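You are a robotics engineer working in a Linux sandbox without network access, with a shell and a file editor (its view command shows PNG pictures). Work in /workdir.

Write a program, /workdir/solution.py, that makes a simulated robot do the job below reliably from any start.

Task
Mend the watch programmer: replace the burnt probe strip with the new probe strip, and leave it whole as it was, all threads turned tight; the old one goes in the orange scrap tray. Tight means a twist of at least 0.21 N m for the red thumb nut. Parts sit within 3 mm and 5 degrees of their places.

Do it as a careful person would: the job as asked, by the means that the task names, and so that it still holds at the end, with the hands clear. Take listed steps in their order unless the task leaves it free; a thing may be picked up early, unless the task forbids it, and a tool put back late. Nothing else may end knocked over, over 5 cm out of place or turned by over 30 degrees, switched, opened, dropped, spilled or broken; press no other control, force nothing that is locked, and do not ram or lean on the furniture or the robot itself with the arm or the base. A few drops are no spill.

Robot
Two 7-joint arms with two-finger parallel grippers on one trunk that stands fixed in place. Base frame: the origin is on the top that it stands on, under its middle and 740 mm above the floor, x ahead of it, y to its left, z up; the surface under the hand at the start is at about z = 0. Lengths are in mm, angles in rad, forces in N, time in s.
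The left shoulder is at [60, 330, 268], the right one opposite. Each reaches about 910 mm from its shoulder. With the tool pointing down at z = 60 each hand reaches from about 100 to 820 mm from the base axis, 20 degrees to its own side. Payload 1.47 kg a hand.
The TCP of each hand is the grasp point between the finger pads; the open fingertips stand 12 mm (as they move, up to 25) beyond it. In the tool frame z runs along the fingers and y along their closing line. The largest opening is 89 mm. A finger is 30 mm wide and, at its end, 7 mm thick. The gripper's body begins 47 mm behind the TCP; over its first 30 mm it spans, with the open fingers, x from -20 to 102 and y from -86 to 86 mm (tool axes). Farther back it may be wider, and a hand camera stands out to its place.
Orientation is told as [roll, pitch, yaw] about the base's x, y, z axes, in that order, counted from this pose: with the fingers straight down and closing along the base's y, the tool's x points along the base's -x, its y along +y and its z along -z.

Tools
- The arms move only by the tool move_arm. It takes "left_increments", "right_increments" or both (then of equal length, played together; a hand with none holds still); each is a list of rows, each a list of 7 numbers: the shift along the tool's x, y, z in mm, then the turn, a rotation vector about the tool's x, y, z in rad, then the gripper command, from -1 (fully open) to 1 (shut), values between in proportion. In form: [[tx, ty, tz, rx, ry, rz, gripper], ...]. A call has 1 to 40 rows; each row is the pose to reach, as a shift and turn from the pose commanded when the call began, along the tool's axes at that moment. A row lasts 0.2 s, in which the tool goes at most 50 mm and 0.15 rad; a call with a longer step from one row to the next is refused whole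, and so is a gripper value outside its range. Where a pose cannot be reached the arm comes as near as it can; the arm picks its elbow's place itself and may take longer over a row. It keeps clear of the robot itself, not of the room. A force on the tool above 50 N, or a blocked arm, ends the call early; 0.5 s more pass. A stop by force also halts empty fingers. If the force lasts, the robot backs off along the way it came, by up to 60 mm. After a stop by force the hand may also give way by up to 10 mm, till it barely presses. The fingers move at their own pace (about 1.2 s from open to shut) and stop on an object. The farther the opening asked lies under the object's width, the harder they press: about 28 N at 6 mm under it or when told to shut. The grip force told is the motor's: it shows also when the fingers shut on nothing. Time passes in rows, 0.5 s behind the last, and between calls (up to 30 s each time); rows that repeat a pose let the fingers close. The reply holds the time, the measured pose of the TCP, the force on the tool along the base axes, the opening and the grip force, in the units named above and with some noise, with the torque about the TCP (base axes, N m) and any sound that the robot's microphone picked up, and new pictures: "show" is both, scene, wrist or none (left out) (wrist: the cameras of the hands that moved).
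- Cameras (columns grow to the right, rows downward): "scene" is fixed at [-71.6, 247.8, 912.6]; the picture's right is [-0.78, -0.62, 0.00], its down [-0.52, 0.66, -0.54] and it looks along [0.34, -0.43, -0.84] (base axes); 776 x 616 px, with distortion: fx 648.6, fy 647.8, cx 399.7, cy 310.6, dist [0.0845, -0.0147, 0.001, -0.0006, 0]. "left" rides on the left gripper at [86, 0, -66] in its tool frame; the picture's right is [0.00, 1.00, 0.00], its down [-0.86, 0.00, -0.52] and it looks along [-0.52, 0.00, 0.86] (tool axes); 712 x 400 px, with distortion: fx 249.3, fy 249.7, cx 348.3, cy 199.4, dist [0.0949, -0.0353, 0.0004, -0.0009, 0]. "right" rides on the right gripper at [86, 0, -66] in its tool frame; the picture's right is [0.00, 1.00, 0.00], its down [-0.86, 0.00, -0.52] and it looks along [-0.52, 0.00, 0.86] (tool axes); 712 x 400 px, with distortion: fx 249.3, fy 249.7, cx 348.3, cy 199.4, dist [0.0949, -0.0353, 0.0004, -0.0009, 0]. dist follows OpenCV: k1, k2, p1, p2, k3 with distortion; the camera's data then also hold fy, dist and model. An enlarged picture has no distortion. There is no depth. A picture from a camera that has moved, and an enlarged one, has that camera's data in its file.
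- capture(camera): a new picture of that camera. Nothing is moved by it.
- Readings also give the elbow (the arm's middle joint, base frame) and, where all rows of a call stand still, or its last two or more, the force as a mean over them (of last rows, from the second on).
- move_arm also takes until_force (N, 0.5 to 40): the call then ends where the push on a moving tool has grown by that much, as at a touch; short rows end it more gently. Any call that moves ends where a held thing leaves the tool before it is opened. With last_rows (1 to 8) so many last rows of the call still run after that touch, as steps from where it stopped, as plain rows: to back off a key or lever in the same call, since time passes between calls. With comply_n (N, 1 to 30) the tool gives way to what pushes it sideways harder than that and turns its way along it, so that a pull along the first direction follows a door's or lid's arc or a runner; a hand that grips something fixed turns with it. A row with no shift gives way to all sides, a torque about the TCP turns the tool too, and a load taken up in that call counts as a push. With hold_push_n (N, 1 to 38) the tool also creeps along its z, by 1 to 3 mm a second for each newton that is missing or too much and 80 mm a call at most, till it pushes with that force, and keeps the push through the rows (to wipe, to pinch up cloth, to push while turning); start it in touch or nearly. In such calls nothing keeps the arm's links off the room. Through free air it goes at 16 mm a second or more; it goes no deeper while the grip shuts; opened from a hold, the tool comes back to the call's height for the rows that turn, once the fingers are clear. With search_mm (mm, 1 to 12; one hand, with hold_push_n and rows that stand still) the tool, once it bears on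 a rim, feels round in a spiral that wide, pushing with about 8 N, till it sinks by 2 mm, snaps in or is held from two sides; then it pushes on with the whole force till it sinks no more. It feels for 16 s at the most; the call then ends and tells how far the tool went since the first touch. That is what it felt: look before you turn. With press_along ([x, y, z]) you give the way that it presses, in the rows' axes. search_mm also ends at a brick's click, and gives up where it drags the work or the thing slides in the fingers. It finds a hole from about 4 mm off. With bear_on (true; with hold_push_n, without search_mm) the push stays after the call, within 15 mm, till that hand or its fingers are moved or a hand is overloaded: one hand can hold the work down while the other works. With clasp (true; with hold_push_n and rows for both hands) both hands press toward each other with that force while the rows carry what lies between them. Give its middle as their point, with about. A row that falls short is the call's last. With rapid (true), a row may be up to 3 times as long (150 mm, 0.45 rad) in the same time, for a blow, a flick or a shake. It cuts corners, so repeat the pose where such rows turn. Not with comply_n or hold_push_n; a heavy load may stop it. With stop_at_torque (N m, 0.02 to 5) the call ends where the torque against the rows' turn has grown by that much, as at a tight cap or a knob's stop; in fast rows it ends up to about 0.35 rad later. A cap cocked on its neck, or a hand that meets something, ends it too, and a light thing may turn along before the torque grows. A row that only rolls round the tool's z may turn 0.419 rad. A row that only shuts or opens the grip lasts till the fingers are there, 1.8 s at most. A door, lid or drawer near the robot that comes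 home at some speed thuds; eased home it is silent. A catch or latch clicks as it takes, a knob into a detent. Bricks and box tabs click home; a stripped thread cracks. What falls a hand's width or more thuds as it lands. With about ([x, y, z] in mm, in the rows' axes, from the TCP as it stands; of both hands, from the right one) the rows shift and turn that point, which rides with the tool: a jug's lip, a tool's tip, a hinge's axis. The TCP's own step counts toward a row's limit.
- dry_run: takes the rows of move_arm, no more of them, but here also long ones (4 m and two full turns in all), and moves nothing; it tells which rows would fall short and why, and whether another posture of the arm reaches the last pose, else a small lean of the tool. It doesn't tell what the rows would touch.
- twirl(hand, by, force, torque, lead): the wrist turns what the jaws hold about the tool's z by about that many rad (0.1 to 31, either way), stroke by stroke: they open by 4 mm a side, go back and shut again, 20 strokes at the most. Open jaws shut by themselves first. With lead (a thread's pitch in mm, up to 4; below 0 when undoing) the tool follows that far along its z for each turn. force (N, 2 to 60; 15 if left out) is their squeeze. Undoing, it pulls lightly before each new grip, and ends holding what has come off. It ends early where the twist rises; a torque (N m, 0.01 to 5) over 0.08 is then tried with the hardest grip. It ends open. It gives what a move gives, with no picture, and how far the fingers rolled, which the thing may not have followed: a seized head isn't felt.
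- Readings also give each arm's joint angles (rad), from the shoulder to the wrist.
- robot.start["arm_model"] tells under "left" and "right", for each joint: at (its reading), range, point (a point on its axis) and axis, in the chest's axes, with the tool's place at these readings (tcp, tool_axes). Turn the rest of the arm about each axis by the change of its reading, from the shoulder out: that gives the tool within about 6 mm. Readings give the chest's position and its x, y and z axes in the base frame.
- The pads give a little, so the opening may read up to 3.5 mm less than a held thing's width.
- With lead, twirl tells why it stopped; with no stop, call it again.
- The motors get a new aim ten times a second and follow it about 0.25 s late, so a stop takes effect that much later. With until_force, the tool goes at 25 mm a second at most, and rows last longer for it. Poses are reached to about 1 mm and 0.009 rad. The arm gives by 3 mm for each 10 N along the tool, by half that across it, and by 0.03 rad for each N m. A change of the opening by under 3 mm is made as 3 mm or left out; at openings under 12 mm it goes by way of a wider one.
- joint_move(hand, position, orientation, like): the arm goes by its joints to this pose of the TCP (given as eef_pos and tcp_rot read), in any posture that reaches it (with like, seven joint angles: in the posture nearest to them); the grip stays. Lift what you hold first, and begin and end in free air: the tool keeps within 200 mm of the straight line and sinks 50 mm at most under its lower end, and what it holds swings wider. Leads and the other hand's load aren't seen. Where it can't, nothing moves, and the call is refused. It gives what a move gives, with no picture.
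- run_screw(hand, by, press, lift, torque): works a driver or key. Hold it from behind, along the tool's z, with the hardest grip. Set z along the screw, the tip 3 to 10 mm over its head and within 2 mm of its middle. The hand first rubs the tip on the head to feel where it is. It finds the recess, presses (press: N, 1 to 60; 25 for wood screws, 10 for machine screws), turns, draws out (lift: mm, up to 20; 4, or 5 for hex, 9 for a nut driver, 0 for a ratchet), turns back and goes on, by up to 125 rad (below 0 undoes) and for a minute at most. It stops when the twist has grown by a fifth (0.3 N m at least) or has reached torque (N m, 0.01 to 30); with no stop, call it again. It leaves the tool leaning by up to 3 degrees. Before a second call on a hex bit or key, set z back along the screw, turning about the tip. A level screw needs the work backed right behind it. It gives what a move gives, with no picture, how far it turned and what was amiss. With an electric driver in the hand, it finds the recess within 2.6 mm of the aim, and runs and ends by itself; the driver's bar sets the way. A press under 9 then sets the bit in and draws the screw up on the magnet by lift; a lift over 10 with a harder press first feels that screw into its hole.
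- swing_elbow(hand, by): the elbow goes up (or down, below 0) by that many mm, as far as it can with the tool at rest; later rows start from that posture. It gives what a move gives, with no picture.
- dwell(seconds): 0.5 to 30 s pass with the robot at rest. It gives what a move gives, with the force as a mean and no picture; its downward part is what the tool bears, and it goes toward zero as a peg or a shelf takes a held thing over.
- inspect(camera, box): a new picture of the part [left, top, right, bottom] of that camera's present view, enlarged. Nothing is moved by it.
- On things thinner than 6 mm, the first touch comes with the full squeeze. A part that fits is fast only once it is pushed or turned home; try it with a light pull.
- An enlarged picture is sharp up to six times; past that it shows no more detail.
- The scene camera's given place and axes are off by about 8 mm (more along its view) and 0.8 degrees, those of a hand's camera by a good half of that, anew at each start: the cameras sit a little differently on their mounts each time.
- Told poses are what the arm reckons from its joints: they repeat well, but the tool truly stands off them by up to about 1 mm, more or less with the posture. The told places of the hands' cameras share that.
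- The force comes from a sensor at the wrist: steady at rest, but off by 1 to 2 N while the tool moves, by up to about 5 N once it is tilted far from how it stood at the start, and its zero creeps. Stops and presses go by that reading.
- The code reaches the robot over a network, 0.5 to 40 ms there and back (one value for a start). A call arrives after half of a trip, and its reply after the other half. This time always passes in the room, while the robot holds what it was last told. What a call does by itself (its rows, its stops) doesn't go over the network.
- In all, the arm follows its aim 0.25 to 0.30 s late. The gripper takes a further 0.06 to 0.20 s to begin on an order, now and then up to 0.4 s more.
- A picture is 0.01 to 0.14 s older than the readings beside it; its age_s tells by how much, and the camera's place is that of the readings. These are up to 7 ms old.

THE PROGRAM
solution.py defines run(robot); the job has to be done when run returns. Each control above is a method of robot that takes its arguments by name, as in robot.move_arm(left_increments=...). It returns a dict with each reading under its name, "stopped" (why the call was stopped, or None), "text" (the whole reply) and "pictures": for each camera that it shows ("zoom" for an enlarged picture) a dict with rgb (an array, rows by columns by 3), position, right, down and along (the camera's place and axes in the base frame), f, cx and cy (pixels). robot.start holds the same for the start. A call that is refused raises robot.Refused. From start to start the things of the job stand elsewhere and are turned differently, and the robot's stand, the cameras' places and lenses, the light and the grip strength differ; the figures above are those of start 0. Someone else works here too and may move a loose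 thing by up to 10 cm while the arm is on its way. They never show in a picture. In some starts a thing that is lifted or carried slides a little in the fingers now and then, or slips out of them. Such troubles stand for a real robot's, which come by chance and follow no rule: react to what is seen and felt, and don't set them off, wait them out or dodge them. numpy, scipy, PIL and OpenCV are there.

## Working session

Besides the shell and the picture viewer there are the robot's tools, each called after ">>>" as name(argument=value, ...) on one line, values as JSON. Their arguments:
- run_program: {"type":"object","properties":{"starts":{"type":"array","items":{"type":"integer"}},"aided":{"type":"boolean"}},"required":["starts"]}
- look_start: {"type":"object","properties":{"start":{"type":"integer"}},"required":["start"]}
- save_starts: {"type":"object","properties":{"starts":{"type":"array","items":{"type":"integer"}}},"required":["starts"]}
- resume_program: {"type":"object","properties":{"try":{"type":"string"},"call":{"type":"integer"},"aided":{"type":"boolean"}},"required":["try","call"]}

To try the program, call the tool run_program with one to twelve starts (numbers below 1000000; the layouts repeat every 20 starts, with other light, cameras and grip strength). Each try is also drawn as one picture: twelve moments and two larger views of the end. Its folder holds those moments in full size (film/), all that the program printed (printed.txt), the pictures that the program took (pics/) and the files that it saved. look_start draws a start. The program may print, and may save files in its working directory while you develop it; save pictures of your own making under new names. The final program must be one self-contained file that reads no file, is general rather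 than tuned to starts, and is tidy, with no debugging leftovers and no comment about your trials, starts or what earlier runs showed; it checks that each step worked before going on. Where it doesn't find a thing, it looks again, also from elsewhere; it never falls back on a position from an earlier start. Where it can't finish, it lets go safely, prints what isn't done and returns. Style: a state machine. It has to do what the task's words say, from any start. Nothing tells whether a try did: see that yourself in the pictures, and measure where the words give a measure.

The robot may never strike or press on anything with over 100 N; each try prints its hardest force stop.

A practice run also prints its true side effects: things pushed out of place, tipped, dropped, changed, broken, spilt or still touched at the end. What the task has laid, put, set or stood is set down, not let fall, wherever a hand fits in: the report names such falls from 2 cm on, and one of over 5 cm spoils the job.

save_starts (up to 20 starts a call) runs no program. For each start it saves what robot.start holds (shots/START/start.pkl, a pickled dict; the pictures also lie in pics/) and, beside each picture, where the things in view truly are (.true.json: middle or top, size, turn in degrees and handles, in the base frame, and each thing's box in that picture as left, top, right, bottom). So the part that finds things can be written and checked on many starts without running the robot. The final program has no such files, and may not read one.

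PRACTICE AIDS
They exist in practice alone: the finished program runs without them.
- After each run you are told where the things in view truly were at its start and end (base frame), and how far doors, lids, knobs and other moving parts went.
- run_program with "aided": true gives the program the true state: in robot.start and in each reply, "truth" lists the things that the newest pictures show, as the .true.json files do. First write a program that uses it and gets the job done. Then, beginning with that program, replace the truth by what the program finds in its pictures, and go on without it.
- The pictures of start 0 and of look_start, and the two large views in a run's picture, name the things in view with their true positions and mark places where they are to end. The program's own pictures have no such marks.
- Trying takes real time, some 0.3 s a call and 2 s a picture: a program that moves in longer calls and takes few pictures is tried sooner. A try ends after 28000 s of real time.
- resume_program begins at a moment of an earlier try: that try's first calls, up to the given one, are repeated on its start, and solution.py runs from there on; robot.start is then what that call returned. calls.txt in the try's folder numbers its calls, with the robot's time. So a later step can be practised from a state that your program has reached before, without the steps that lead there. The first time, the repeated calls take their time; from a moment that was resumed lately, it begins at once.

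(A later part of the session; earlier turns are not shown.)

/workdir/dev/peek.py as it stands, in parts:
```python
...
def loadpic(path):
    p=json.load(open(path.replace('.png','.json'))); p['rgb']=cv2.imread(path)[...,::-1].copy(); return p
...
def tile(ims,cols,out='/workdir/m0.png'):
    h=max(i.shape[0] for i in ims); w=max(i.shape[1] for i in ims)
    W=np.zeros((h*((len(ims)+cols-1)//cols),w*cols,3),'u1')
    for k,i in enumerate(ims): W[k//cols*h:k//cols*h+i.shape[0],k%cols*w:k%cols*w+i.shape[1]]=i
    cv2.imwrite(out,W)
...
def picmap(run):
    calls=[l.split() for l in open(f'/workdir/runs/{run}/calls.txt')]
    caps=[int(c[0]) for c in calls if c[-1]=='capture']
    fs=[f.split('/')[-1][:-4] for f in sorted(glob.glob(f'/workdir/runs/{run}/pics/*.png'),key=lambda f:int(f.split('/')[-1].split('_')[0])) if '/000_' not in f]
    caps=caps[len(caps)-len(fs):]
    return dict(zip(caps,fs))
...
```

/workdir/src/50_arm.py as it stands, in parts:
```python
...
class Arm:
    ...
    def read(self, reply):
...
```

>>> run_program(starts=[168,169,170,171,172,173,174,175,176,177,178,179], aided=false)

```text
start 168: the program ran to its end; ended at 1206 s after 682 calls; force stops 0; side effects: none; picture: runs/072_start168/film.png
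truly, at the start (base frame, mm): new probe strip middle [286.0, 312.0, 10.0], turned -95.0 degrees; nest plate middle [280.0, -5.0, 53.0], turned -90.0 degrees; clamp bar middle [280.0, -5.0, 75.0], turned -90.0 degrees; blue watch module middle [280.0, 70.0, 60.0], turned -90.0 degrees; blue watch module middle [280.0, 20.0, 60.0], turned -90.0 degrees; blue watch module middle [280.0, -30.0, 60.0], turned -90.0 degrees; blue watch module middle [280.0, -80.0, 60.0], turned -90.0 degrees; red thumb nut middle [280.0, 110.0, 93.0], turned -90.0 degrees; red thumb nut middle [280.0, -120.0, 93.0], turned -90.0 degrees; orange scrap tray top [330.0, -325.0, 4.0], turned -90.0 degrees; leaflet middle [508.0, 64.0, 133.0], turned -101.0 degrees; orange scrap tray middle [330.0, -325.0, 17.0], turned -90.0 degrees
truly, at the end (base frame, mm): nest plate middle [280.0, -5.0, 53.0], turned -90.0 degrees; clamp bar middle [281.0, -6.0, 75.0], turned -90.0 degrees; blue watch module middle [280.0, 70.0, 60.0], turned -90.0 degrees; blue watch module middle [279.0, 20.0, 60.0], turned -90.0 degrees; blue watch module middle [279.0, -30.0, 60.0], turned -90.0 degrees; blue watch module middle [280.0, -80.0, 60.0], turned -90.0 degrees; red thumb nut middle [280.0, 110.0, 93.0], turned -94.0 degrees; red thumb nut middle [280.0, -120.0, 93.0], turned 163.0 degrees; burnt probe strip middle [329.0, -324.0, 14.0], turned -90.0 degrees; orange scrap tray top [330.0, -325.0, 4.0], turned -90.0 degrees
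Done: left thumb nut on the table.
Done: right thumb nut on the table.
Done: clamp bar on the table.
Done: nest plate on the table.
Done: burnt probe strip in the scrap tray.
Done: new probe strip in its seat.
Done: nest plate in its seat.
Setback in CENTRE: the clamp bar doesn't go down its studs
Setback in LIFT: the clamp bar sticks
Setback in LIFT: the clamp bar sticks
Done: clamp bar in its seat.
Done: left thumb nut in its seat.
Setback in VERIFY: the right thumb nut isn't seen in its seat
Done: right thumb nut in its seat.
Done: right thumb nut turned up to 0.12 N m.
Done: left thumb nut turned up to 0.12 N m.
The right thumb nut stands 0.37 N m.
Done: right thumb nut turned up to 0.35 N m.
The left thumb nut stands 0.38 N m.
Done: left thumb nut turned up to 0.35 N m.
The programmer is whole again.

start 169: the program ran to its end; ended at 986 s after 600 calls; force stops 0; side effects: none; picture: runs/072_start169/film.png
truly, at the start (base frame, mm): new probe strip middle [320.0, 225.0, 10.0], turned 55.0 degrees; nest plate middle [280.0, -105.0, 53.0], turned -90.0 degrees; clamp bar middle [280.0, -105.0, 75.0], turned -90.0 degrees; blue watch module middle [280.0, -30.0, 60.0], turned -90.0 degrees; blue watch module middle [280.0, -80.0, 60.0], turned -90.0 degrees; blue watch module middle [280.0, -130.0, 60.0], turned -90.0 degrees; blue watch module middle [280.0, -180.0, 60.0], turned -90.0 degrees; red thumb nut middle [280.0, 10.0, 93.0], turned -90.0 degrees; red thumb nut middle [280.0, -220.0, 93.0], turned -90.0 degrees; orange scrap tray top [330.0, -425.0, 4.0], turned -90.0 degrees; leaflet middle [560.0, -92.0, 133.0], turned -89.0 degrees; orange scrap tray middle [330.0, -425.0, 17.0], turned -90.0 degrees
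truly, at the end (base frame, mm): nest plate middle [280.0, -104.0, 53.0], turned -90.0 degrees; clamp bar middle [281.0, -105.0, 75.0], turned -90.0 degrees; blue watch module middle [279.0, -29.0, 60.0], turned -90.0 degrees; blue watch module middle [279.0, -79.0, 60.0], turned -90.0 degrees; blue watch module middle [280.0, -129.0, 60.0], turned -90.0 degrees; blue watch module middle [280.0, -180.0, 60.0], turned -90.0 degrees; red thumb nut middle [280.0, 10.0, 94.0], turned -144.0 degrees; red thumb nut middle [280.0, -220.0, 93.0], turned -175.0 degrees; burnt probe strip middle [331.0, -425.0, 14.0], turned -89.0 degrees; orange scrap tray top [330.0, -425.0, 4.0], turned -90.0 degrees
Done: left thumb nut on the table.
Done: right thumb nut on the table.
Done: clamp bar on the table.
Done: nest plate on the table.
Setback in SIGHT: the burnt probe strip isn't where it was
Done: burnt probe strip in the scrap tray.
Done: new probe strip in its seat.
Done: nest plate in its seat.
Done: clamp bar in its seat.
Done: left thumb nut in its seat.
Done: right thumb nut in its seat.
Done: right thumb nut turned up to 0.12 N m.
Done: left thumb nut turned up to 0.12 N m.
The right thumb nut stands 0.36 N m.
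Done: right thumb nut turned up to 0.35 N m.
The left thumb nut stands 0.36 N m.
Done: left thumb nut turned up to 0.35 N m.
The programmer is whole again.

start 170: the program ran to its end; ended at 1027 s after 620 calls; force stops 0; side effects: none; picture: runs/072_start170/film.png
truly, at the start (base frame, mm): new probe strip middle [229.0, 327.0, 10.0], turned 146.0 degrees; nest plate middle [230.0, -55.0, 53.0], turned -90.0 degrees; clamp bar middle [230.0, -55.0, 75.0], turned -90.0 degrees; blue watch module middle [230.0, 20.0, 60.0], turned -90.0 degrees; blue watch module middle [230.0, -30.0, 60.0], turned -90.0 degrees; blue watch module middle [230.0, -80.0, 60.0], turned -90.0 degrees; blue watch module middle [230.0, -130.0, 60.0], turned -90.0 degrees; red thumb nut middle [230.0, 60.0, 93.0], turned -90.0 degrees; red thumb nut middle [230.0, -170.0, 93.0], turned -90.0 degrees; orange scrap tray top [280.0, -375.0, 4.0], turned -90.0 degrees; leaflet middle [497.0, -102.0, 133.0], turned -94.0 degrees; orange scrap tray middle [280.0, -375.0, 17.0], turned -90.0 degrees
truly, at the end (base frame, mm): nest plate middle [231.0, -55.0, 53.0], turned -90.0 degrees; clamp bar middle [231.0, -55.0, 75.0], turned -90.0 degrees; blue watch module middle [231.0, 20.0, 60.0], turned -90.0 degrees; blue watch module middle [230.0, -30.0, 60.0], turned -90.0 degrees; blue watch module middle [230.0, -80.0, 60.0], turned -90.0 degrees; blue watch module middle [230.0, -130.0, 60.0], turned -90.0 degrees; red thumb nut middle [230.0, 60.0, 93.0], turned -109.0 degrees; red thumb nut middle [230.0, -170.0, 93.0], turned 104.0 degrees; burnt probe strip middle [280.0, -374.0, 14.0], turned -91.0 degrees; orange scrap tray top [280.0, -375.0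, 4.0], turned -90.0 degrees
Done: left thumb nut on the table.
Done: right thumb nut on the table.
Done: clamp bar on the table.
Done: nest plate on the table.
Done: burnt probe strip in the scrap tray.
Done: new probe strip in its seat.
Done: nest plate in its seat.
Done: clamp bar in its seat.
Setback in GRASP: the left thumb nut is no longer under the hand
Setback in SIGHT: the right arm falls short
Done: left thumb nut in its seat.
Done: right thumb nut in its seat.
Done: right thumb nut turned up to 0.12 N m.
Done: left thumb nut turned up to 0.12 N m.
The right thumb nut stands 0.35 N m.
Done: right thumb nut turned up to 0.35 N m.
The left thumb nut stands 0.39 N m.
Done: left thumb nut turned up to 0.35 N m.
The programmer is whole again.

start 171: the program ran to its end; ended at 874 s after 501 calls; force stops 0; side effects: none; picture: runs/072_start171/film.png
truly, at the start (base frame, mm): new probe strip middle [191.0, 206.0, 10.0], turned 161.0 degrees; nest plate middle [308.0, -53.0, 53.0], turned -45.0 degrees; clamp bar middle [308.0, -53.0, 75.0], turned -45.0 degrees; blue watch module middle [255.0, 0.0, 60.0], turned -45.0 degrees; blue watch module middle [290.0, -35.0, 60.0], turned -45.0 degrees; blue watch module middle [325.0, -71.0, 60.0], turned -45.0 degrees; blue watch module middle [361.0, -106.0, 60.0], turned -45.0 degrees; red thumb nut middle [226.0, 28.0, 93.0], turned -45.0 degrees; red thumb nut middle [389.0, -134.0, 93.0], turned -45.0 degrees; orange scrap tray top [569.0, -244.0, 4.0], turned -45.0 degrees; leaflet middle [465.0, 181.0, 133.0], turned -45.0 degrees; orange scrap tray middle [569.0, -244.0, 17.0], turned -45.0 degrees
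truly, at the end (base frame, mm): new probe strip middle [308.0, -53.0, 45.0], turned 135.0 degrees; nest plate middle [308.0, -52.0, 53.0], turned -45.0 degrees; clamp bar middle [309.0, -53.0, 75.0], turned -45.0 degrees; blue watch module middle [255.0, 1.0, 60.0], turned -45.0 degrees; blue watch module middle [291.0, -35.0, 60.0], turned -45.0 degrees; blue watch module middle [326.0, -70.0, 60.0], turned -45.0 degrees; blue watch module middle [361.0, -106.0, 60.0], turned -45.0 degrees; red thumb nut middle [226.0, 28.0, 93.0], turned -129.0 degrees; red thumb nut middle [389.0, -134.0, 93.0], turned -135.0 degrees; burnt probe strip middle [569.0, -245.0, 14.0], turned -45.0 degrees; orange scrap tray top [569.0, -244.0, 4.0], turned -45.0 degrees
Done: left thumb nut on the table.
Done: right thumb nut on the table.
Done: clamp bar on the table.
Done: nest plate on the table.
Done: burnt probe strip in the scrap tray.
Done: new probe strip in its seat.
Done: nest plate in its seat.
Done: clamp bar in its seat.
Done: left thumb nut in its seat.
Done: right thumb nut in its seat.
Done: right thumb nut turned up to 0.12 N m.
Done: left thumb nut turned up to 0.12 N m.
The right thumb nut stands 0.37 N m.
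Done: right thumb nut turned up to 0.35 N m.
The left thumb nut stands 0.39 N m.
Done: left thumb nut turned up to 0.35 N m.
The programmer is whole again.

start 172: the program ran to its end; ended at 996 s after 545 calls; force stops 0; side effects: none; picture: runs/072_start172/film.png
truly, at the start (base frame, mm): new probe strip middle [344.0, 96.0, 10.0], turned 152.0 degrees; nest plate middle [330.0, -155.0, 53.0], turned -90.0 degrees; clamp bar middle [330.0, -155.0, 75.0], turned -90.0 degrees; blue watch module middle [330.0, -80.0, 60.0], turned -90.0 degrees; blue watch module middle [330.0, -130.0, 60.0], turned -90.0 degrees; blue watch module middle [330.0, -180.0, 60.0], turned -90.0 degrees; blue watch module middle [330.0, -230.0, 60.0], turned -90.0 degrees; red thumb nut middle [330.0, -40.0, 93.0], turned -90.0 degrees; red thumb nut middle [330.0, -270.0, 93.0], turned -90.0 degrees; orange scrap tray top [380.0, -475.0, 4.0], turned -90.0 degrees; leaflet middle [587.0, -157.0, 133.0], turned -90.0 degrees; orange scrap tray middle [380.0, -475.0, 17.0], turned -90.0 degrees
truly, at the end (base frame, mm): nest plate middle [331.0, -155.0, 53.0], turned -90.0 degrees; clamp bar middle [331.0, -155.0, 75.0], turned -90.0 degrees; blue watch module middle [331.0, -80.0, 60.0], turned -90.0 degrees; blue watch module middle [331.0, -129.0, 60.0], turned -90.0 degrees; blue watch module middle [331.0, -179.0, 60.0], turned -90.0 degrees; blue watch module middle [331.0, -230.0, 60.0], turned -90.0 degrees; red thumb nut middle [330.0, -40.0, 93.0], turned -155.0 degrees; red thumb nut middle [330.0, -270.0, 93.0], turned 170.0 degrees; burnt probe strip middle [381.0, -475.0, 14.0], turned -90.0 degrees; orange scrap tray top [380.0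, -475.0, 4.0], turned -90.0 degrees
Done: left thumb nut on the table.
Done: right thumb nut on the table.
Done: clamp bar on the table.
Done: nest plate on the table.
Setback in CARRY: it slipped out of the right hand
Done: burnt probe strip in the scrap tray.
Done: new probe strip in its seat.
Done: nest plate in its seat.
Done: clamp bar in its seat.
Done: left thumb nut in its seat.
Done: right thumb nut in its seat.
Done: right thumb nut turned up to 0.12 N m.
Done: left thumb nut turned up to 0.12 N m.
The right thumb nut stands 0.40 N m.
Done: right thumb nut turned up to 0.35 N m.
The left thumb nut stands 0.42 N m.
Done: left thumb nut turned up to 0.35 N m.
The programmer is whole again.

start 173: the program ran to its end; ended at 1753 s after 557 calls; force stops 0; side effects: none; picture: runs/072_start173/film.png
truly, at the start (base frame, mm): new probe strip middle [222.0, 23.0, 10.0], turned 123.0 degrees; nest plate middle [230.0, -205.0, 53.0], turned -90.0 degrees; clamp bar middle [230.0, -205.0, 75.0], turned -90.0 degrees; blue watch module middle [230.0, -130.0, 60.0], turned -90.0 degrees; blue watch module middle [230.0, -180.0, 60.0], turned -90.0 degrees; blue watch module middle [230.0, -230.0, 60.0], turned -90.0 degrees; blue watch module middle [230.0, -280.0, 60.0], turned -90.0 degrees; red thumb nut middle [230.0, -90.0, 93.0], turned -90.0 degrees; red thumb nut middle [230.0, -320.0, 93.0], turned -90.0 degrees; orange scrap tray top [280.0, -525.0, 4.0], turned -90.0 degrees; orange scrap tray middle [280.0, -525.0, 17.0], turned -90.0 degrees; leaflet middle [497.0, -229.0, 133.0], turned -94.0 degrees
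truly, at the end (base frame, mm): new probe strip middle [125.0, -67.0, 9.0], turned -132.0 degrees; nest plate middle [289.0, 120.0, 6.0], turned -68.0 degrees; clamp bar middle [337.0, -183.0, 9.0], turned -90.0 degrees; blue watch module middle [261.0, 189.0, 14.0], turned -68.0 degrees; blue watch module middle [280.0, 143.0, 14.0], turned -68.0 degrees; blue watch module middle [299.0, 97.0, 14.0], turned -68.0 degrees; blue watch module middle [318.0, 51.0, 14.0], turned -68.0 degrees; red thumb nut middle [368.0, 200.0, 10.0], turned -146.0 degrees; red thumb nut middle [144.0, -568.0, 10.0], turned 123.0 degrees; burnt probe strip middle [280.0, -525.0, 14.0], turned -90.0 degrees; orange scrap tray top [280.0, -525.0, 4.0], turned -90.0 degrees
Done: left thumb nut on the table.
Done: right thumb nut on the table.
Done: clamp bar on the table.
Done: nest plate on the table.
Done: burnt probe strip in the scrap tray.
Setback in CARRY: it slipped out of the right hand
Setback in SIGHT: the left arm falls short
Setback in SIGHT: the new probe strip isn't where it was
Setback in SIGHT: the new probe strip isn't where it was
Setback in SIGHT: the new probe strip isn't where it was
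Setback in SIGHT: the new probe strip isn't where it was
Setback in SIGHT: the new probe strip isn't where it was
Setback in SIGHT: the new probe strip isn't where it was
Not done: new probe strip in its seat.
Not done: nest plate in its seat.
Not done: clamp bar in its seat.
Not done: left thumb nut in its seat.
Not done: right thumb nut in its seat.
Not done: right thumb nut turned up to 0.12 N m.
Not done: left thumb nut turned up to 0.12 N m.
Not done: right thumb nut turned up to 0.35 N m.
Not done: left thumb nut turned up to 0.35 N m.

start 174: the program ran to its end; ended at 896 s after 511 calls; force stops 0; side effects: none; picture: runs/072_start174/film.png
truly, at the start (base frame, mm): new probe strip middle [114.0, 71.0, 10.0], turned 106.0 degrees; nest plate middle [230.0, -205.0, 53.0], turned -90.0 degrees; clamp bar middle [230.0, -205.0, 75.0], turned -90.0 degrees; blue watch module middle [230.0, -130.0, 60.0], turned -90.0 degrees; blue watch module middle [230.0, -180.0, 60.0], turned -90.0 degrees; blue watch module middle [230.0, -230.0, 60.0], turned -90.0 degrees; blue watch module middle [230.0, -280.0, 60.0], turned -90.0 degrees; red thumb nut middle [230.0, -90.0, 93.0], turned -90.0 degrees; red thumb nut middle [230.0, -320.0, 93.0], turned -90.0 degrees; orange scrap tray top [280.0, -525.0, 4.0], turned -90.0 degrees; leaflet middle [464.0, -145.0, 133.0], turned -85.0 degrees; orange scrap tray middle [280.0, -525.0, 17.0], turned -90.0 degrees
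truly, at the end (base frame, mm): new probe strip middle [230.0, -205.0, 45.0], turned 90.0 degrees; nest plate middle [230.0, -204.0, 53.0], turned -90.0 degrees; clamp bar middle [231.0, -206.0, 75.0], turned -90.0 degrees; blue watch module middle [230.0, -129.0, 60.0], turned -90.0 degrees; blue watch module middle [230.0, -179.0, 60.0], turned -90.0 degrees; blue watch module middle [231.0, -229.0, 60.0], turned -90.0 degrees; blue watch module middle [231.0, -279.0, 60.0], turned -90.0 degrees; red thumb nut middle [230.0, -90.0, 93.0], turned 178.0 degrees; red thumb nut middle [230.0, -320.0, 93.0], turned 167.0 degrees; burnt probe strip middle [279.0, -524.0, 14.0], turned -90.0 degrees; orange scrap tray top [280.0, -525.0, 4.0], turned -90.0 degrees
Done: left thumb nut on the table.
Done: right thumb nut on the table.
Done: clamp bar on the table.
Done: nest plate on the table.
Done: burnt probe strip in the scrap tray.
Done: new probe strip in its seat.
Done: nest plate in its seat.
Done: clamp bar in its seat.
Done: left thumb nut in its seat.
Done: right thumb nut in its seat.
Done: right thumb nut turned up to 0.12 N m.
Done: left thumb nut turned up to 0.12 N m.
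The right thumb nut stands 0.41 N m.
Done: right thumb nut turned up to 0.35 N m.
The left thumb nut stands 0.45 N m.
Done: left thumb nut turned up to 0.35 N m.
The programmer is whole again.

start 175: the program ran to its end; ended at 977 s after 605 calls; force stops 0; side effects: none; picture: runs/072_start175/film.png
truly, at the start (base frame, mm): new probe strip middle [213.0, 197.0, 10.0], turned -109.0 degrees; nest plate middle [280.0, -105.0, 53.0], turned -90.0 degrees; clamp bar middle [280.0, -105.0, 75.0], turned -90.0 degrees; blue watch module middle [280.0, -30.0, 60.0], turned -90.0 degrees; blue watch module middle [280.0, -80.0, 60.0], turned -90.0 degrees; blue watch module middle [280.0, -130.0, 60.0], turned -90.0 degrees; blue watch module middle [280.0, -180.0, 60.0], turned -90.0 degrees; red thumb nut middle [280.0, 10.0, 93.0], turned -90.0 degrees; red thumb nut middle [280.0, -220.0, 93.0], turned -90.0 degrees; orange scrap tray top [330.0, -425.0, 4.0], turned -90.0 degrees; leaflet middle [483.0, -51.0, 133.0], turned -81.0 degrees; orange scrap tray middle [330.0, -425.0, 17.0], turned -90.0 degrees
truly, at the end (base frame, mm): nest plate middle [280.0, -105.0, 53.0], turned -90.0 degrees; clamp bar middle [280.0, -105.0, 75.0], turned -90.0 degrees; blue watch module middle [281.0, -30.0, 60.0], turned -90.0 degrees; blue watch module middle [281.0, -80.0, 60.0], turned -90.0 degrees; blue watch module middle [280.0, -130.0, 60.0], turned -90.0 degrees; blue watch module middle [279.0, -180.0, 60.0], turned -90.0 degrees; red thumb nut middle [280.0, 10.0, 93.0], turned -119.0 degrees; red thumb nut middle [280.0, -220.0, 93.0], turned -94.0 degrees; burnt probe strip middle [330.0, -425.0, 14.0], turned -90.0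 degrees; orange scrap tray top [330.0, -425.0, 4.0], turned -90.0 degrees
Done: left thumb nut on the table.
Done: right thumb nut on the table.
Done: clamp bar on the table.
Done: nest plate on the table.
Done: burnt probe strip in the scrap tray.
Done: new probe strip in its seat.
Done: nest plate in its seat.
Done: clamp bar in its seat.
Done: left thumb nut in its seat.
Done: right thumb nut in its seat.
Done: right thumb nut turned up to 0.12 N m.
Done: left thumb nut turned up to 0.12 N m.
The right thumb nut stands 0.37 N m.
Done: right thumb nut turned up to 0.35 N m.
The left thumb nut stands 0.39 N m.
Done: left thumb nut turned up to 0.35 N m.
The programmer is whole again.

start 176: the program ran to its end; ended at 910 s after 545 calls; force stops 0; side effects: none; picture: runs/072_start176/film.png
truly, at the start (base frame, mm): new probe strip middle [323.0, 112.0, 10.0], turned 110.0 degrees; nest plate middle [280.0, -155.0, 53.0], turned -90.0 degrees; clamp bar middle [280.0, -155.0, 75.0], turned -90.0 degrees; blue watch module middle [280.0, -80.0, 60.0], turned -90.0 degrees; blue watch module middle [280.0, -130.0, 60.0], turned -90.0 degrees; blue watch module middle [280.0, -180.0, 60.0], turned -90.0 degrees; blue watch module middle [280.0, -230.0, 60.0], turned -90.0 degrees; red thumb nut middle [280.0, -40.0, 93.0], turned -90.0 degrees; red thumb nut middle [280.0, -270.0, 93.0], turned -90.0 degrees; orange scrap tray top [330.0, -475.0, 4.0], turned -90.0 degrees; leaflet middle [533.0, -96.0, 133.0], turned -86.0 degrees; orange scrap tray middle [330.0, -475.0, 17.0], turned -90.0 degrees
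truly, at the end (base frame, mm): nest plate middle [280.0, -154.0, 53.0], turned -90.0 degrees; clamp bar middle [281.0, -155.0, 75.0], turned -90.0 degrees; blue watch module middle [281.0, -79.0, 60.0], turned -90.0 degrees; blue watch module middle [281.0, -129.0, 60.0], turned -90.0 degrees; blue watch module middle [281.0, -179.0, 60.0], turned -90.0 degrees; blue watch module middle [281.0, -229.0, 60.0], turned -90.0 degrees; red thumb nut middle [280.0, -40.0, 93.0], turned 156.0 degrees; red thumb nut middle [280.0, -270.0, 93.0], turned -176.0 degrees; burnt probe strip middle [332.0, -473.0, 14.0], turned -90.0 degrees; orange scrap tray top [330.0, -475.0, 4.0], turned -90.0 degrees
Done: left thumb nut on the table.
Done: right thumb nut on the table.
Done: clamp bar on the table.
Done: nest plate on the table.
Done: burnt probe strip in the scrap tray.
Done: new probe strip in its seat.
Done: nest plate in its seat.
Done: clamp bar in its seat.
Done: left thumb nut in its seat.
Done: right thumb nut in its seat.
Done: right thumb nut turned up to 0.12 N m.
Done: left thumb nut turned up to 0.12 N m.
The right thumb nut stands 0.35 N m.
Done: right thumb nut turned up to 0.35 N m.
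The left thumb nut stands 0.37 N m.
Done: left thumb nut turned up to 0.35 N m.
The programmer is whole again.

start 177: the program ran to its end; ended at 860 s after 526 calls; force stops 0; side effects: none; picture: runs/072_start177/film.png
truly, at the start (base frame, mm): new probe strip middle [189.0, 244.0, 10.0], turned -101.0 degrees; nest plate middle [330.0, 45.0, 53.0], turned -90.0 degrees; clamp bar middle [330.0, 45.0, 75.0], turned -90.0 degrees; blue watch module middle [330.0, 120.0, 60.0], turned -90.0 degrees; blue watch module middle [330.0, 70.0, 60.0], turned -90.0 degrees; blue watch module middle [330.0, 20.0, 60.0], turned -90.0 degrees; blue watch module middle [330.0, -30.0, 60.0], turned -90.0 degrees; red thumb nut middle [330.0, 160.0, 93.0], turned -90.0 degrees; red thumb nut middle [330.0, -70.0, 93.0], turned -90.0 degrees; orange scrap tray top [380.0, -275.0, 4.0], turned -90.0 degrees; orange scrap tray middle [380.0, -275.0, 17.0], turned -90.0 degrees; leaflet middle [583.0, 65.0, 133.0], turned -99.0 degrees
truly, at the end (base frame, mm): nest plate middle [331.0, 45.0, 53.0], turned -90.0 degrees; clamp bar middle [331.0, 45.0, 75.0], turned -90.0 degrees; blue watch module middle [330.0, 120.0, 60.0], turned -90.0 degrees; blue watch module middle [330.0, 70.0, 60.0], turned -90.0 degrees; blue watch module middle [330.0, 20.0, 60.0], turned -90.0 degrees; blue watch module middle [330.0, -30.0, 60.0], turned -90.0 degrees; red thumb nut middle [330.0, 160.0, 93.0], turned -148.0 degrees; red thumb nut middle [330.0, -70.0, 93.0], turned -106.0 degrees; burnt probe strip middle [377.0, -273.0, 14.0], turned -90.0 degrees; orange scrap tray top [380.0, -275.0, 4.0], turned -90.0 degrees
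Done: left thumb nut on the table.
Done: right thumb nut on the table.
Done: clamp bar on the table.
Done: nest plate on the table.
Done: burnt probe strip in the scrap tray.
Done: new probe strip in its seat.
Done: nest plate in its seat.
Done: clamp bar in its seat.
Done: left thumb nut in its seat.
Done: right thumb nut in its seat.
Done: right thumb nut turned up to 0.12 N m.
Done: left thumb nut turned up to 0.12 N m.
The right thumb nut stands 0.35 N m.
Done: right thumb nut turned up to 0.35 N m.
The left thumb nut stands 0.41 N m.
Done: left thumb nut turned up to 0.35 N m.
The programmer is whole again.

start 178: the program ran to its end; ended at 927 s after 572 calls; force stops 0; side effects: none; picture: runs/072_start178/film.png
truly, at the start (base frame, mm): new probe strip middle [219.0, 303.0, 10.0], turned -135.0 degrees; nest plate middle [330.0, 45.0, 53.0], turned -90.0 degrees; clamp bar middle [330.0, 45.0, 75.0], turned -90.0 degrees; blue watch module middle [330.0, 120.0, 60.0], turned -90.0 degrees; blue watch module middle [330.0, 70.0, 60.0], turned -90.0 degrees; blue watch module middle [330.0, 20.0, 60.0], turned -90.0 degrees; blue watch module middle [330.0, -30.0, 60.0], turned -90.0 degrees; red thumb nut middle [330.0, 160.0, 93.0], turned -90.0 degrees; red thumb nut middle [330.0, -70.0, 93.0], turned -90.0 degrees; orange scrap tray top [380.0, -275.0, 4.0], turned -90.0 degrees; leaflet middle [493.0, 93.0, 133.0], turned -92.0 degrees; orange scrap tray middle [380.0, -275.0, 17.0], turned -90.0 degrees
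truly, at the end (base frame, mm): nest plate middle [330.0, 46.0, 53.0], turned -90.0 degrees; clamp bar middle [331.0, 45.0, 75.0], turned -90.0 degrees; blue watch module middle [330.0, 121.0, 60.0], turned -90.0 degrees; blue watch module middle [330.0, 71.0, 60.0], turned -90.0 degrees; blue watch module middle [330.0, 21.0, 60.0], turned -90.0 degrees; blue watch module middle [331.0, -29.0, 60.0], turned -90.0 degrees; red thumb nut middle [330.0, 160.0, 93.0], turned -161.0 degrees; red thumb nut middle [330.0, -70.0, 93.0], turned 160.0 degrees; burnt probe strip middle [374.0, -273.0, 14.0], turned -90.0 degrees; orange scrap tray top [380.0, -275.0, 4.0], turned -90.0 degrees
Done: left thumb nut on the table.
Done: right thumb nut on the table.
Done: clamp bar on the table.
Done: nest plate on the table.
Done: burnt probe strip in the scrap tray.
Done: new probe strip in its seat.
Done: nest plate in its seat.
Done: clamp bar in its seat.
Done: left thumb nut in its seat.
Done: right thumb nut in its seat.
Done: right thumb nut turned up to 0.12 N m.
Done: left thumb nut turned up to 0.12 N m.
The right thumb nut stands 0.35 N m.
Done: right thumb nut turned up to 0.35 N m.
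The left thumb nut stands 0.48 N m.
Done: left thumb nut turned up to 0.35 N m.
The programmer is whole again.

start 179: the program ran to its end; ended at 903 s after 541 calls; force stops 0; side effects: none; picture: runs/072_start179/film.png
truly, at the start (base frame, mm): new probe strip middle [218.0, 273.0, 10.0], turned -58.0 degrees; nest plate middle [343.0, -18.0, 53.0], turned -45.0 degrees; clamp bar middle [343.0, -18.0, 75.0], turned -45.0 degrees; blue watch module middle [290.0, 35.0, 60.0], turned -45.0 degrees; blue watch module middle [325.0, 0.0, 60.0], turned -45.0 degrees; blue watch module middle [361.0, -35.0, 60.0], turned -45.0 degrees; blue watch module middle [396.0, -71.0, 60.0], turned -45.0 degrees; red thumb nut middle [262.0, 64.0, 93.0], turned -45.0 degrees; red thumb nut middle [424.0, -99.0, 93.0], turned -45.0 degrees; orange scrap tray top [605.0, -209.0, 4.0], turned -45.0 degrees; leaflet middle [542.0, 101.0, 133.0], turned -44.0 degrees; orange scrap tray middle [605.0, -209.0, 17.0], turned -45.0 degrees
truly, at the end (base frame, mm): nest plate middle [342.0, -17.0, 53.0], turned -45.0 degrees; clamp bar middle [344.0, -17.0, 75.0], turned -45.0 degrees; blue watch module middle [289.0, 36.0, 60.0], turned -45.0 degrees; blue watch module middle [324.0, 0.0, 60.0], turned -45.0 degrees; blue watch module middle [360.0, -35.0, 60.0], turned -45.0 degrees; blue watch module middle [395.0, -70.0, 60.0], turned -45.0 degrees; red thumb nut middle [262.0, 64.0, 93.0], turned -143.0 degrees; red thumb nut middle [424.0, -99.0, 93.0], turned -164.0 degrees; burnt probe strip middle [602.0, -210.0, 14.0], turned -46.0 degrees; orange scrap tray top [605.0, -209.0, 4.0], turned -45.0 degrees
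Done: left thumb nut on the table.
Done: right thumb nut on the table.
Done: clamp bar on the table.
Done: nest plate on the table.
Done: burnt probe strip in the scrap tray.
Done: new probe strip in its seat.
Done: nest plate in its seat.
Done: clamp bar in its seat.
Done: left thumb nut in its seat.
Done: right thumb nut in its seat.
Done: right thumb nut turned up to 0.12 N m.
Done: left thumb nut turned up to 0.12 N m.
The right thumb nut stands 0.35 N m.
Done: right thumb nut turned up to 0.35 N m.
The left thumb nut stands 0.36 N m.
Done: left thumb nut turned up to 0.35 N m.
The programmer is whole again.
```

```bash
cd /workdir && ls runs/072_start173; ls runs/072_start173/pics | grep png | tail -90 | tr '\n' ' '; awk '{print $1,$2,$4}' runs/072_start173/calls.txt | sed -n '255,400p' | awk '{printf "%s:%s:%s ", $1,$2,substr($3,1,6)}'
```

```text
calls.txt
film
film.png
pics
printed.txt
solution.py
365_right.png 367_right.png 369_right.png 374_right.png 376_right.png 378_right.png 380_right.png 384_right.png 386_right.png 388_right.png 390_right.png 394_right.png 397_right.png 399_right.png 401_right.png 418_left.png 420_left.png 422_left.png 424_left.png 430_right.png 432_right.png 434_right.png 436_right.png 442_left.png 444_left.png 448_right.png 450_right.png 454_right.png 456_right.png 458_right.png 460_right.png 464_right.png 466_right.png 468_right.png 470_right.png 475_left.png 477_left.png 480_left.png 482_left.png 487_right.png 491_right.png 493_right.png 495_right.png 497_right.png 501_right.png 503_right.png 505_right.png 507_right.png 509_right.png 513_right.png 515_right.png 517_right.png 520_right.png 523_right.png 525_right.png 527_right.png 529_right.png 532_right.png 536_right.png 538_right.png 540_right.png 542_right.png 545_right.png 547_right.png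 549_right.png 551_right.png 554_right.png 558_right.png 560_right.png 562_right.png 564_right.png 566_right.png 568_right.png 570_right.png 573_right.png 577_right.png 579_right.png 581_right.png 586_left.png 588_left.png 592_right.png 594_right.png 598_right.png 600_right.png 602_right.png 605_right.png 607_right.png 609_right.png 611_right.png 613_right.png 255:558.1:captur 256:584.2:move_a 257:584.2:dry_ru 258:585.2:move_a 259:586.4:move_a 260:587.4:move_a 261:588.4:move_a 262:590.4:move_a 263:591.8:move_a 264:593.0:move_a 265:598.8:move_a 266:600.2:joint_ 267:603.2:move_a 268:604.9:move_a 269:605.8:move_a 270:606.8:move_a 271:610.0:move_a 272:611.4:move_a 273:612.6:move_a 274:614.4:move_a 275:616.8:move_a 276:618.3:joint_ 277:623.4:move_a 278:624.1:move_a 279:625.5:move_a 280:627.8:move_a 281:628.9:move_a 282:630.1:move_a 283:631.9:move_a 284:635.9:move_a 285:635.9:captur 286:640.2:move_a 287:640.2:captur 288:644.2:move_a 289:644.2:captur 290:648.3:move_a 291:648.3:captur 292:682.9:move_a 293:688.0:move_a 294:688.1:captur 295:692.3:move_a 296:692.3:captur 297:696.1:move_a 298:696.2:captur 299:700.4:move_a 300:700.4:captur 301:727.7:move_a 302:730.7:joint_ 303:732.5:joint_ 304:733.5:move_a 305:733.5:captur 306:734.7:move_a 307:734.8:captur 308:736.9:joint_ 309:738.7:joint_ 310:739.7:move_a 311:739.8:captur 312:741.0:move_a 313:741.0:captur 314:743.1:joint_ 315:747.0:joint_ 316:748.8:move_a 317:748.8:captur 318:753.0:move_a 319:753.0:captur 320:757.0:move_a 321:757.1:captur 322:760.3:move_a 323:760.3:captur 324:788.1:swing_ 325:796.7:move_a 326:799.1:move_a 327:799.1:captur 328:803.4:move_a 329:803.4:captur 330:807.2:move_a 331:807.3:captur 332:811.5:move_a 333:811.5:captur 334:846.3:move_a 335:847.3:move_a 336:847.3:captur 337:851.3:move_a 338:851.4:captur 339:855.2:move_a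 340:855.2:captur 341:859.4:move_a 342:859.5:captur 343:893.6:move_a 344:894.4:move_a 345:894.4:captur 346:896.0:swing_ 347:900.2:move_a 348:900.2:captur 349:904.2:move_a 350:904.3:captur 351:907.5:move_a 352:907.5:captur 353:935.4:move_a 354:938.4:joint_ 355:940.8:joint_ 356:942.8:move_a 357:942.9:dry_ru 358:944.5:move_a 359:946.0:move_a 360:947.8:move_a 361:950.6:move_a 362:952.0:move_a 363:953.0:move_a 364:956.0:move_a 365:957.7:move_a 366:959.3:move_a 367:966.0:move_a 368:966.0:captur 369:970.4:move_a 370:970.4:captur 371:974.5:move_a 372:974.5:captur 373:978.7:move_a 374:978.8:captur 375:1003.8:move_a 376:1006.9:joint_ 377:1009.6:joint_ 378:1011.4:move_a 379:1011.4:captur 380:1015.7:move_a 381:1015.7:captur 382:1019.5:move_a 383:1019.5:captur 384:1023.8:move_a 385:1023.8:captur 386:1051.8:move_a 387:1054.7:joint_ 388:1056.6:joint_ 389:1057.6:move_a 390:1057.6:captur 391:1058.8:move_a 392:1058.8:captur 393:1061.0:joint_ 394:1062.8:joint_ 395:1063.8:move_a 396:1063.8:captur 397:1065.0:move_a 398:1065.1:captur 399:1067.2:joint_ 400:1071.1:joint_ 
```

View /workdir/runs/072_start173/film.png

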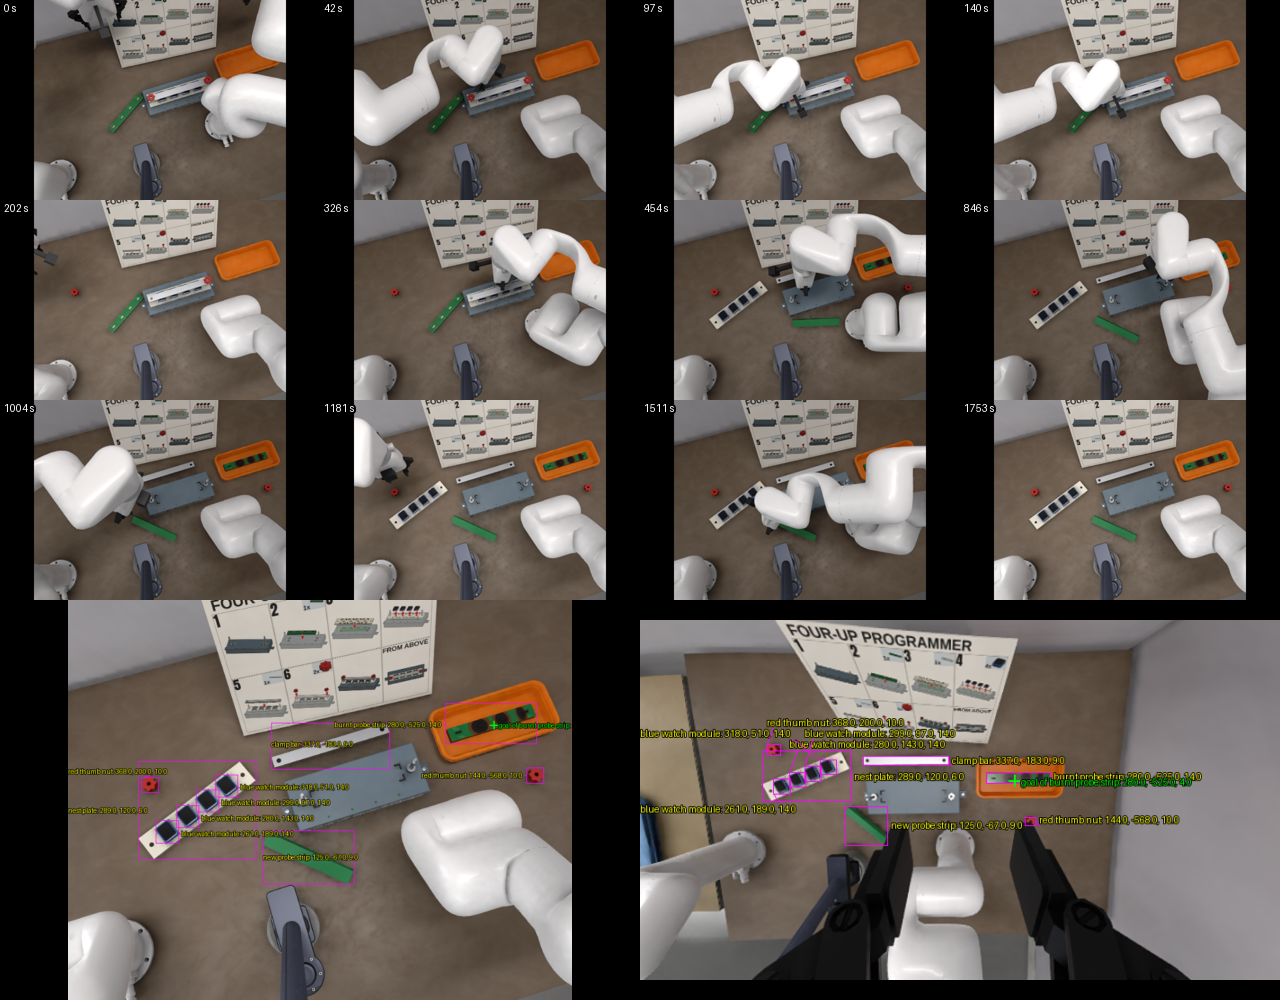

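```bash
cd /workdir && cat > /tmp/v.py <<'E'
exec(open('/workdir/dev/peek.py').read())
run='072_start173'; m=picmap(run)
print([(c,f) for c,f in m.items() if c<45 or c>200])
ims=[loadpic(f'/workdir/runs/{run}/pics/{m[c]}.png')['rgb'][...,::-1] for c in sorted(m)[-6:]]
tile(ims,2,'/tmp/m.png')
E
python3 /tmp/v.py; cat dev/tways.py | head -30
```

```text
[(7, '009_left'), (9, '011_left'), (13, '016_right'), (15, '018_right'), (19, '023_left'), (21, '026_left'), (23, '028_left'), (25, '031_left'), (30, '037_right'), (32, '040_right'), (34, '042_right'), (36, '045_right'), (39, '049_right'), (41, '052_right'), (206, '244_right'), (209, '247_right'), (215, '253_right'), (218, '257_right'), (220, '259_right'), (225, '264_right'), (227, '266_right'), (229, '269_right'), (231, '271_right'), (235, '276_right'), (238, '279_right'), (240, '281_right'), (242, '283_right'), (253, '295_left'), (255, '297_left'), (285, '329_right'), (287, '331_right'), (289, '333_right'), (291, '335_right'), (294, '339_right'), (296, '341_right'), (298, '343_right'), (300, '345_right'), (305, '351_left'), (307, '353_left'), (311, '357_right'), (313, '359_right'), (317, '363_right'), (319, '365_right'), (321, '367_right'), (323, '369_right'), (327, '374_right'), (329, '376_right'), (331, '378_right'), (333, '380_right'), (336, '384_right'), (338, '386_right'), (340, '388_right'), (342, '390_right'), (345, '394_right'), (348, '397_right'), (350, '399_right'), (352, '401_right'), (368, '418_left'), (370, '420_left'), (372, '422_left'), (374, '424_left'), (379, '430_right'), (381, '432_right'), (383, '434_right'), (385, '436_right'), (390, '442_left'), (392, '444_left'), (396, '448_right'), (398, '450_right'), (402, '454_right'), (404, '456_right'), (406, '458_right'), (408, '460_right'), (411, '464_right'),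 (413, '466_right'), (415, '468_right'), (417, '470_right'), (422, '475_left'), (424, '477_left'), (426, '480_left'), (428, '482_left'), (433, '487_right'), (437, '491_right'), (439, '493_right'), (441, '495_right'), (443, '497_right'), (446, '501_right'), (448, '503_right'), (450, '505_right'), (452, '507_right'), (454, '509_right'), (458, '513_right'), (460, '515_right'), (462, '517_right'), (464, '520_right'), (467, '523_right'), (469, '525_right'), (471, '527_right'), (473, '529_right'), (475, '532_right'), (479, '536_right'), (481, '538_right'), (483, '540_right'), (485, '542_right'), (488, '545_right'), (490, '547_right'), (492, '549_right'), (494, '551_right'), (496, '554_right'), (500, '558_right'), (502, '560_right'), (504, '562_right'), (506, '564_right'), (508, '566_right'), (510, '568_right'), (512, '570_right'), (514, '573_right'), (518, '577_right'), (520, '579_right'), (522, '581_right'), (527, '586_left'), (529, '588_left'), (533, '592_right'), (535, '594_right'), (539, '598_right'), (541, '600_right'), (543, '602_right'), (545, '605_right'), (547, '607_right'), (549, '609_right'), (551, '611_right'), (553, '613_right')]
"""Collect seek_long's ways on all FIND states -> /tmp/ways.pkl"""
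exec(open('/workdir/dev/tseek.py').read().split("def test(")[0])
import multiprocessing as mp
def one(c):
    run,n,true,tt=c
    try:
        job,views=load(run,n); part=job.part; room=job.room; room.walls=getattr(room,'walls',[])
        if len(views)<2: return None
        ways=list(seek_long(part.kind,room.volume(part.pose,views,part),job.seat_for(job.arm),room.nooks(part)))
        return run,n,true,tt,ways
    except Exception as e: return None
if __name__=='__main__':
    cs=[]; seen=set()
    for c in cases('0[3-6]*'):
        key=(c[0],tuple(np.round(c[2]/8)),c[3]//20)
        try:
            if key not in seen and not job_at(c[0],c[1]).part.kind.is_small: seen.add(key); cs.append(c)
        except Exception: pass
    print(len(cs),flush=True); cv2.setNumThreads(1)
    with mp.Pool(2) as p: out=[o for o in p.map(one,cs,1) if o]
    pickle.dump(out,open('/tmp/ways.pkl','wb')); print(len(out))
```

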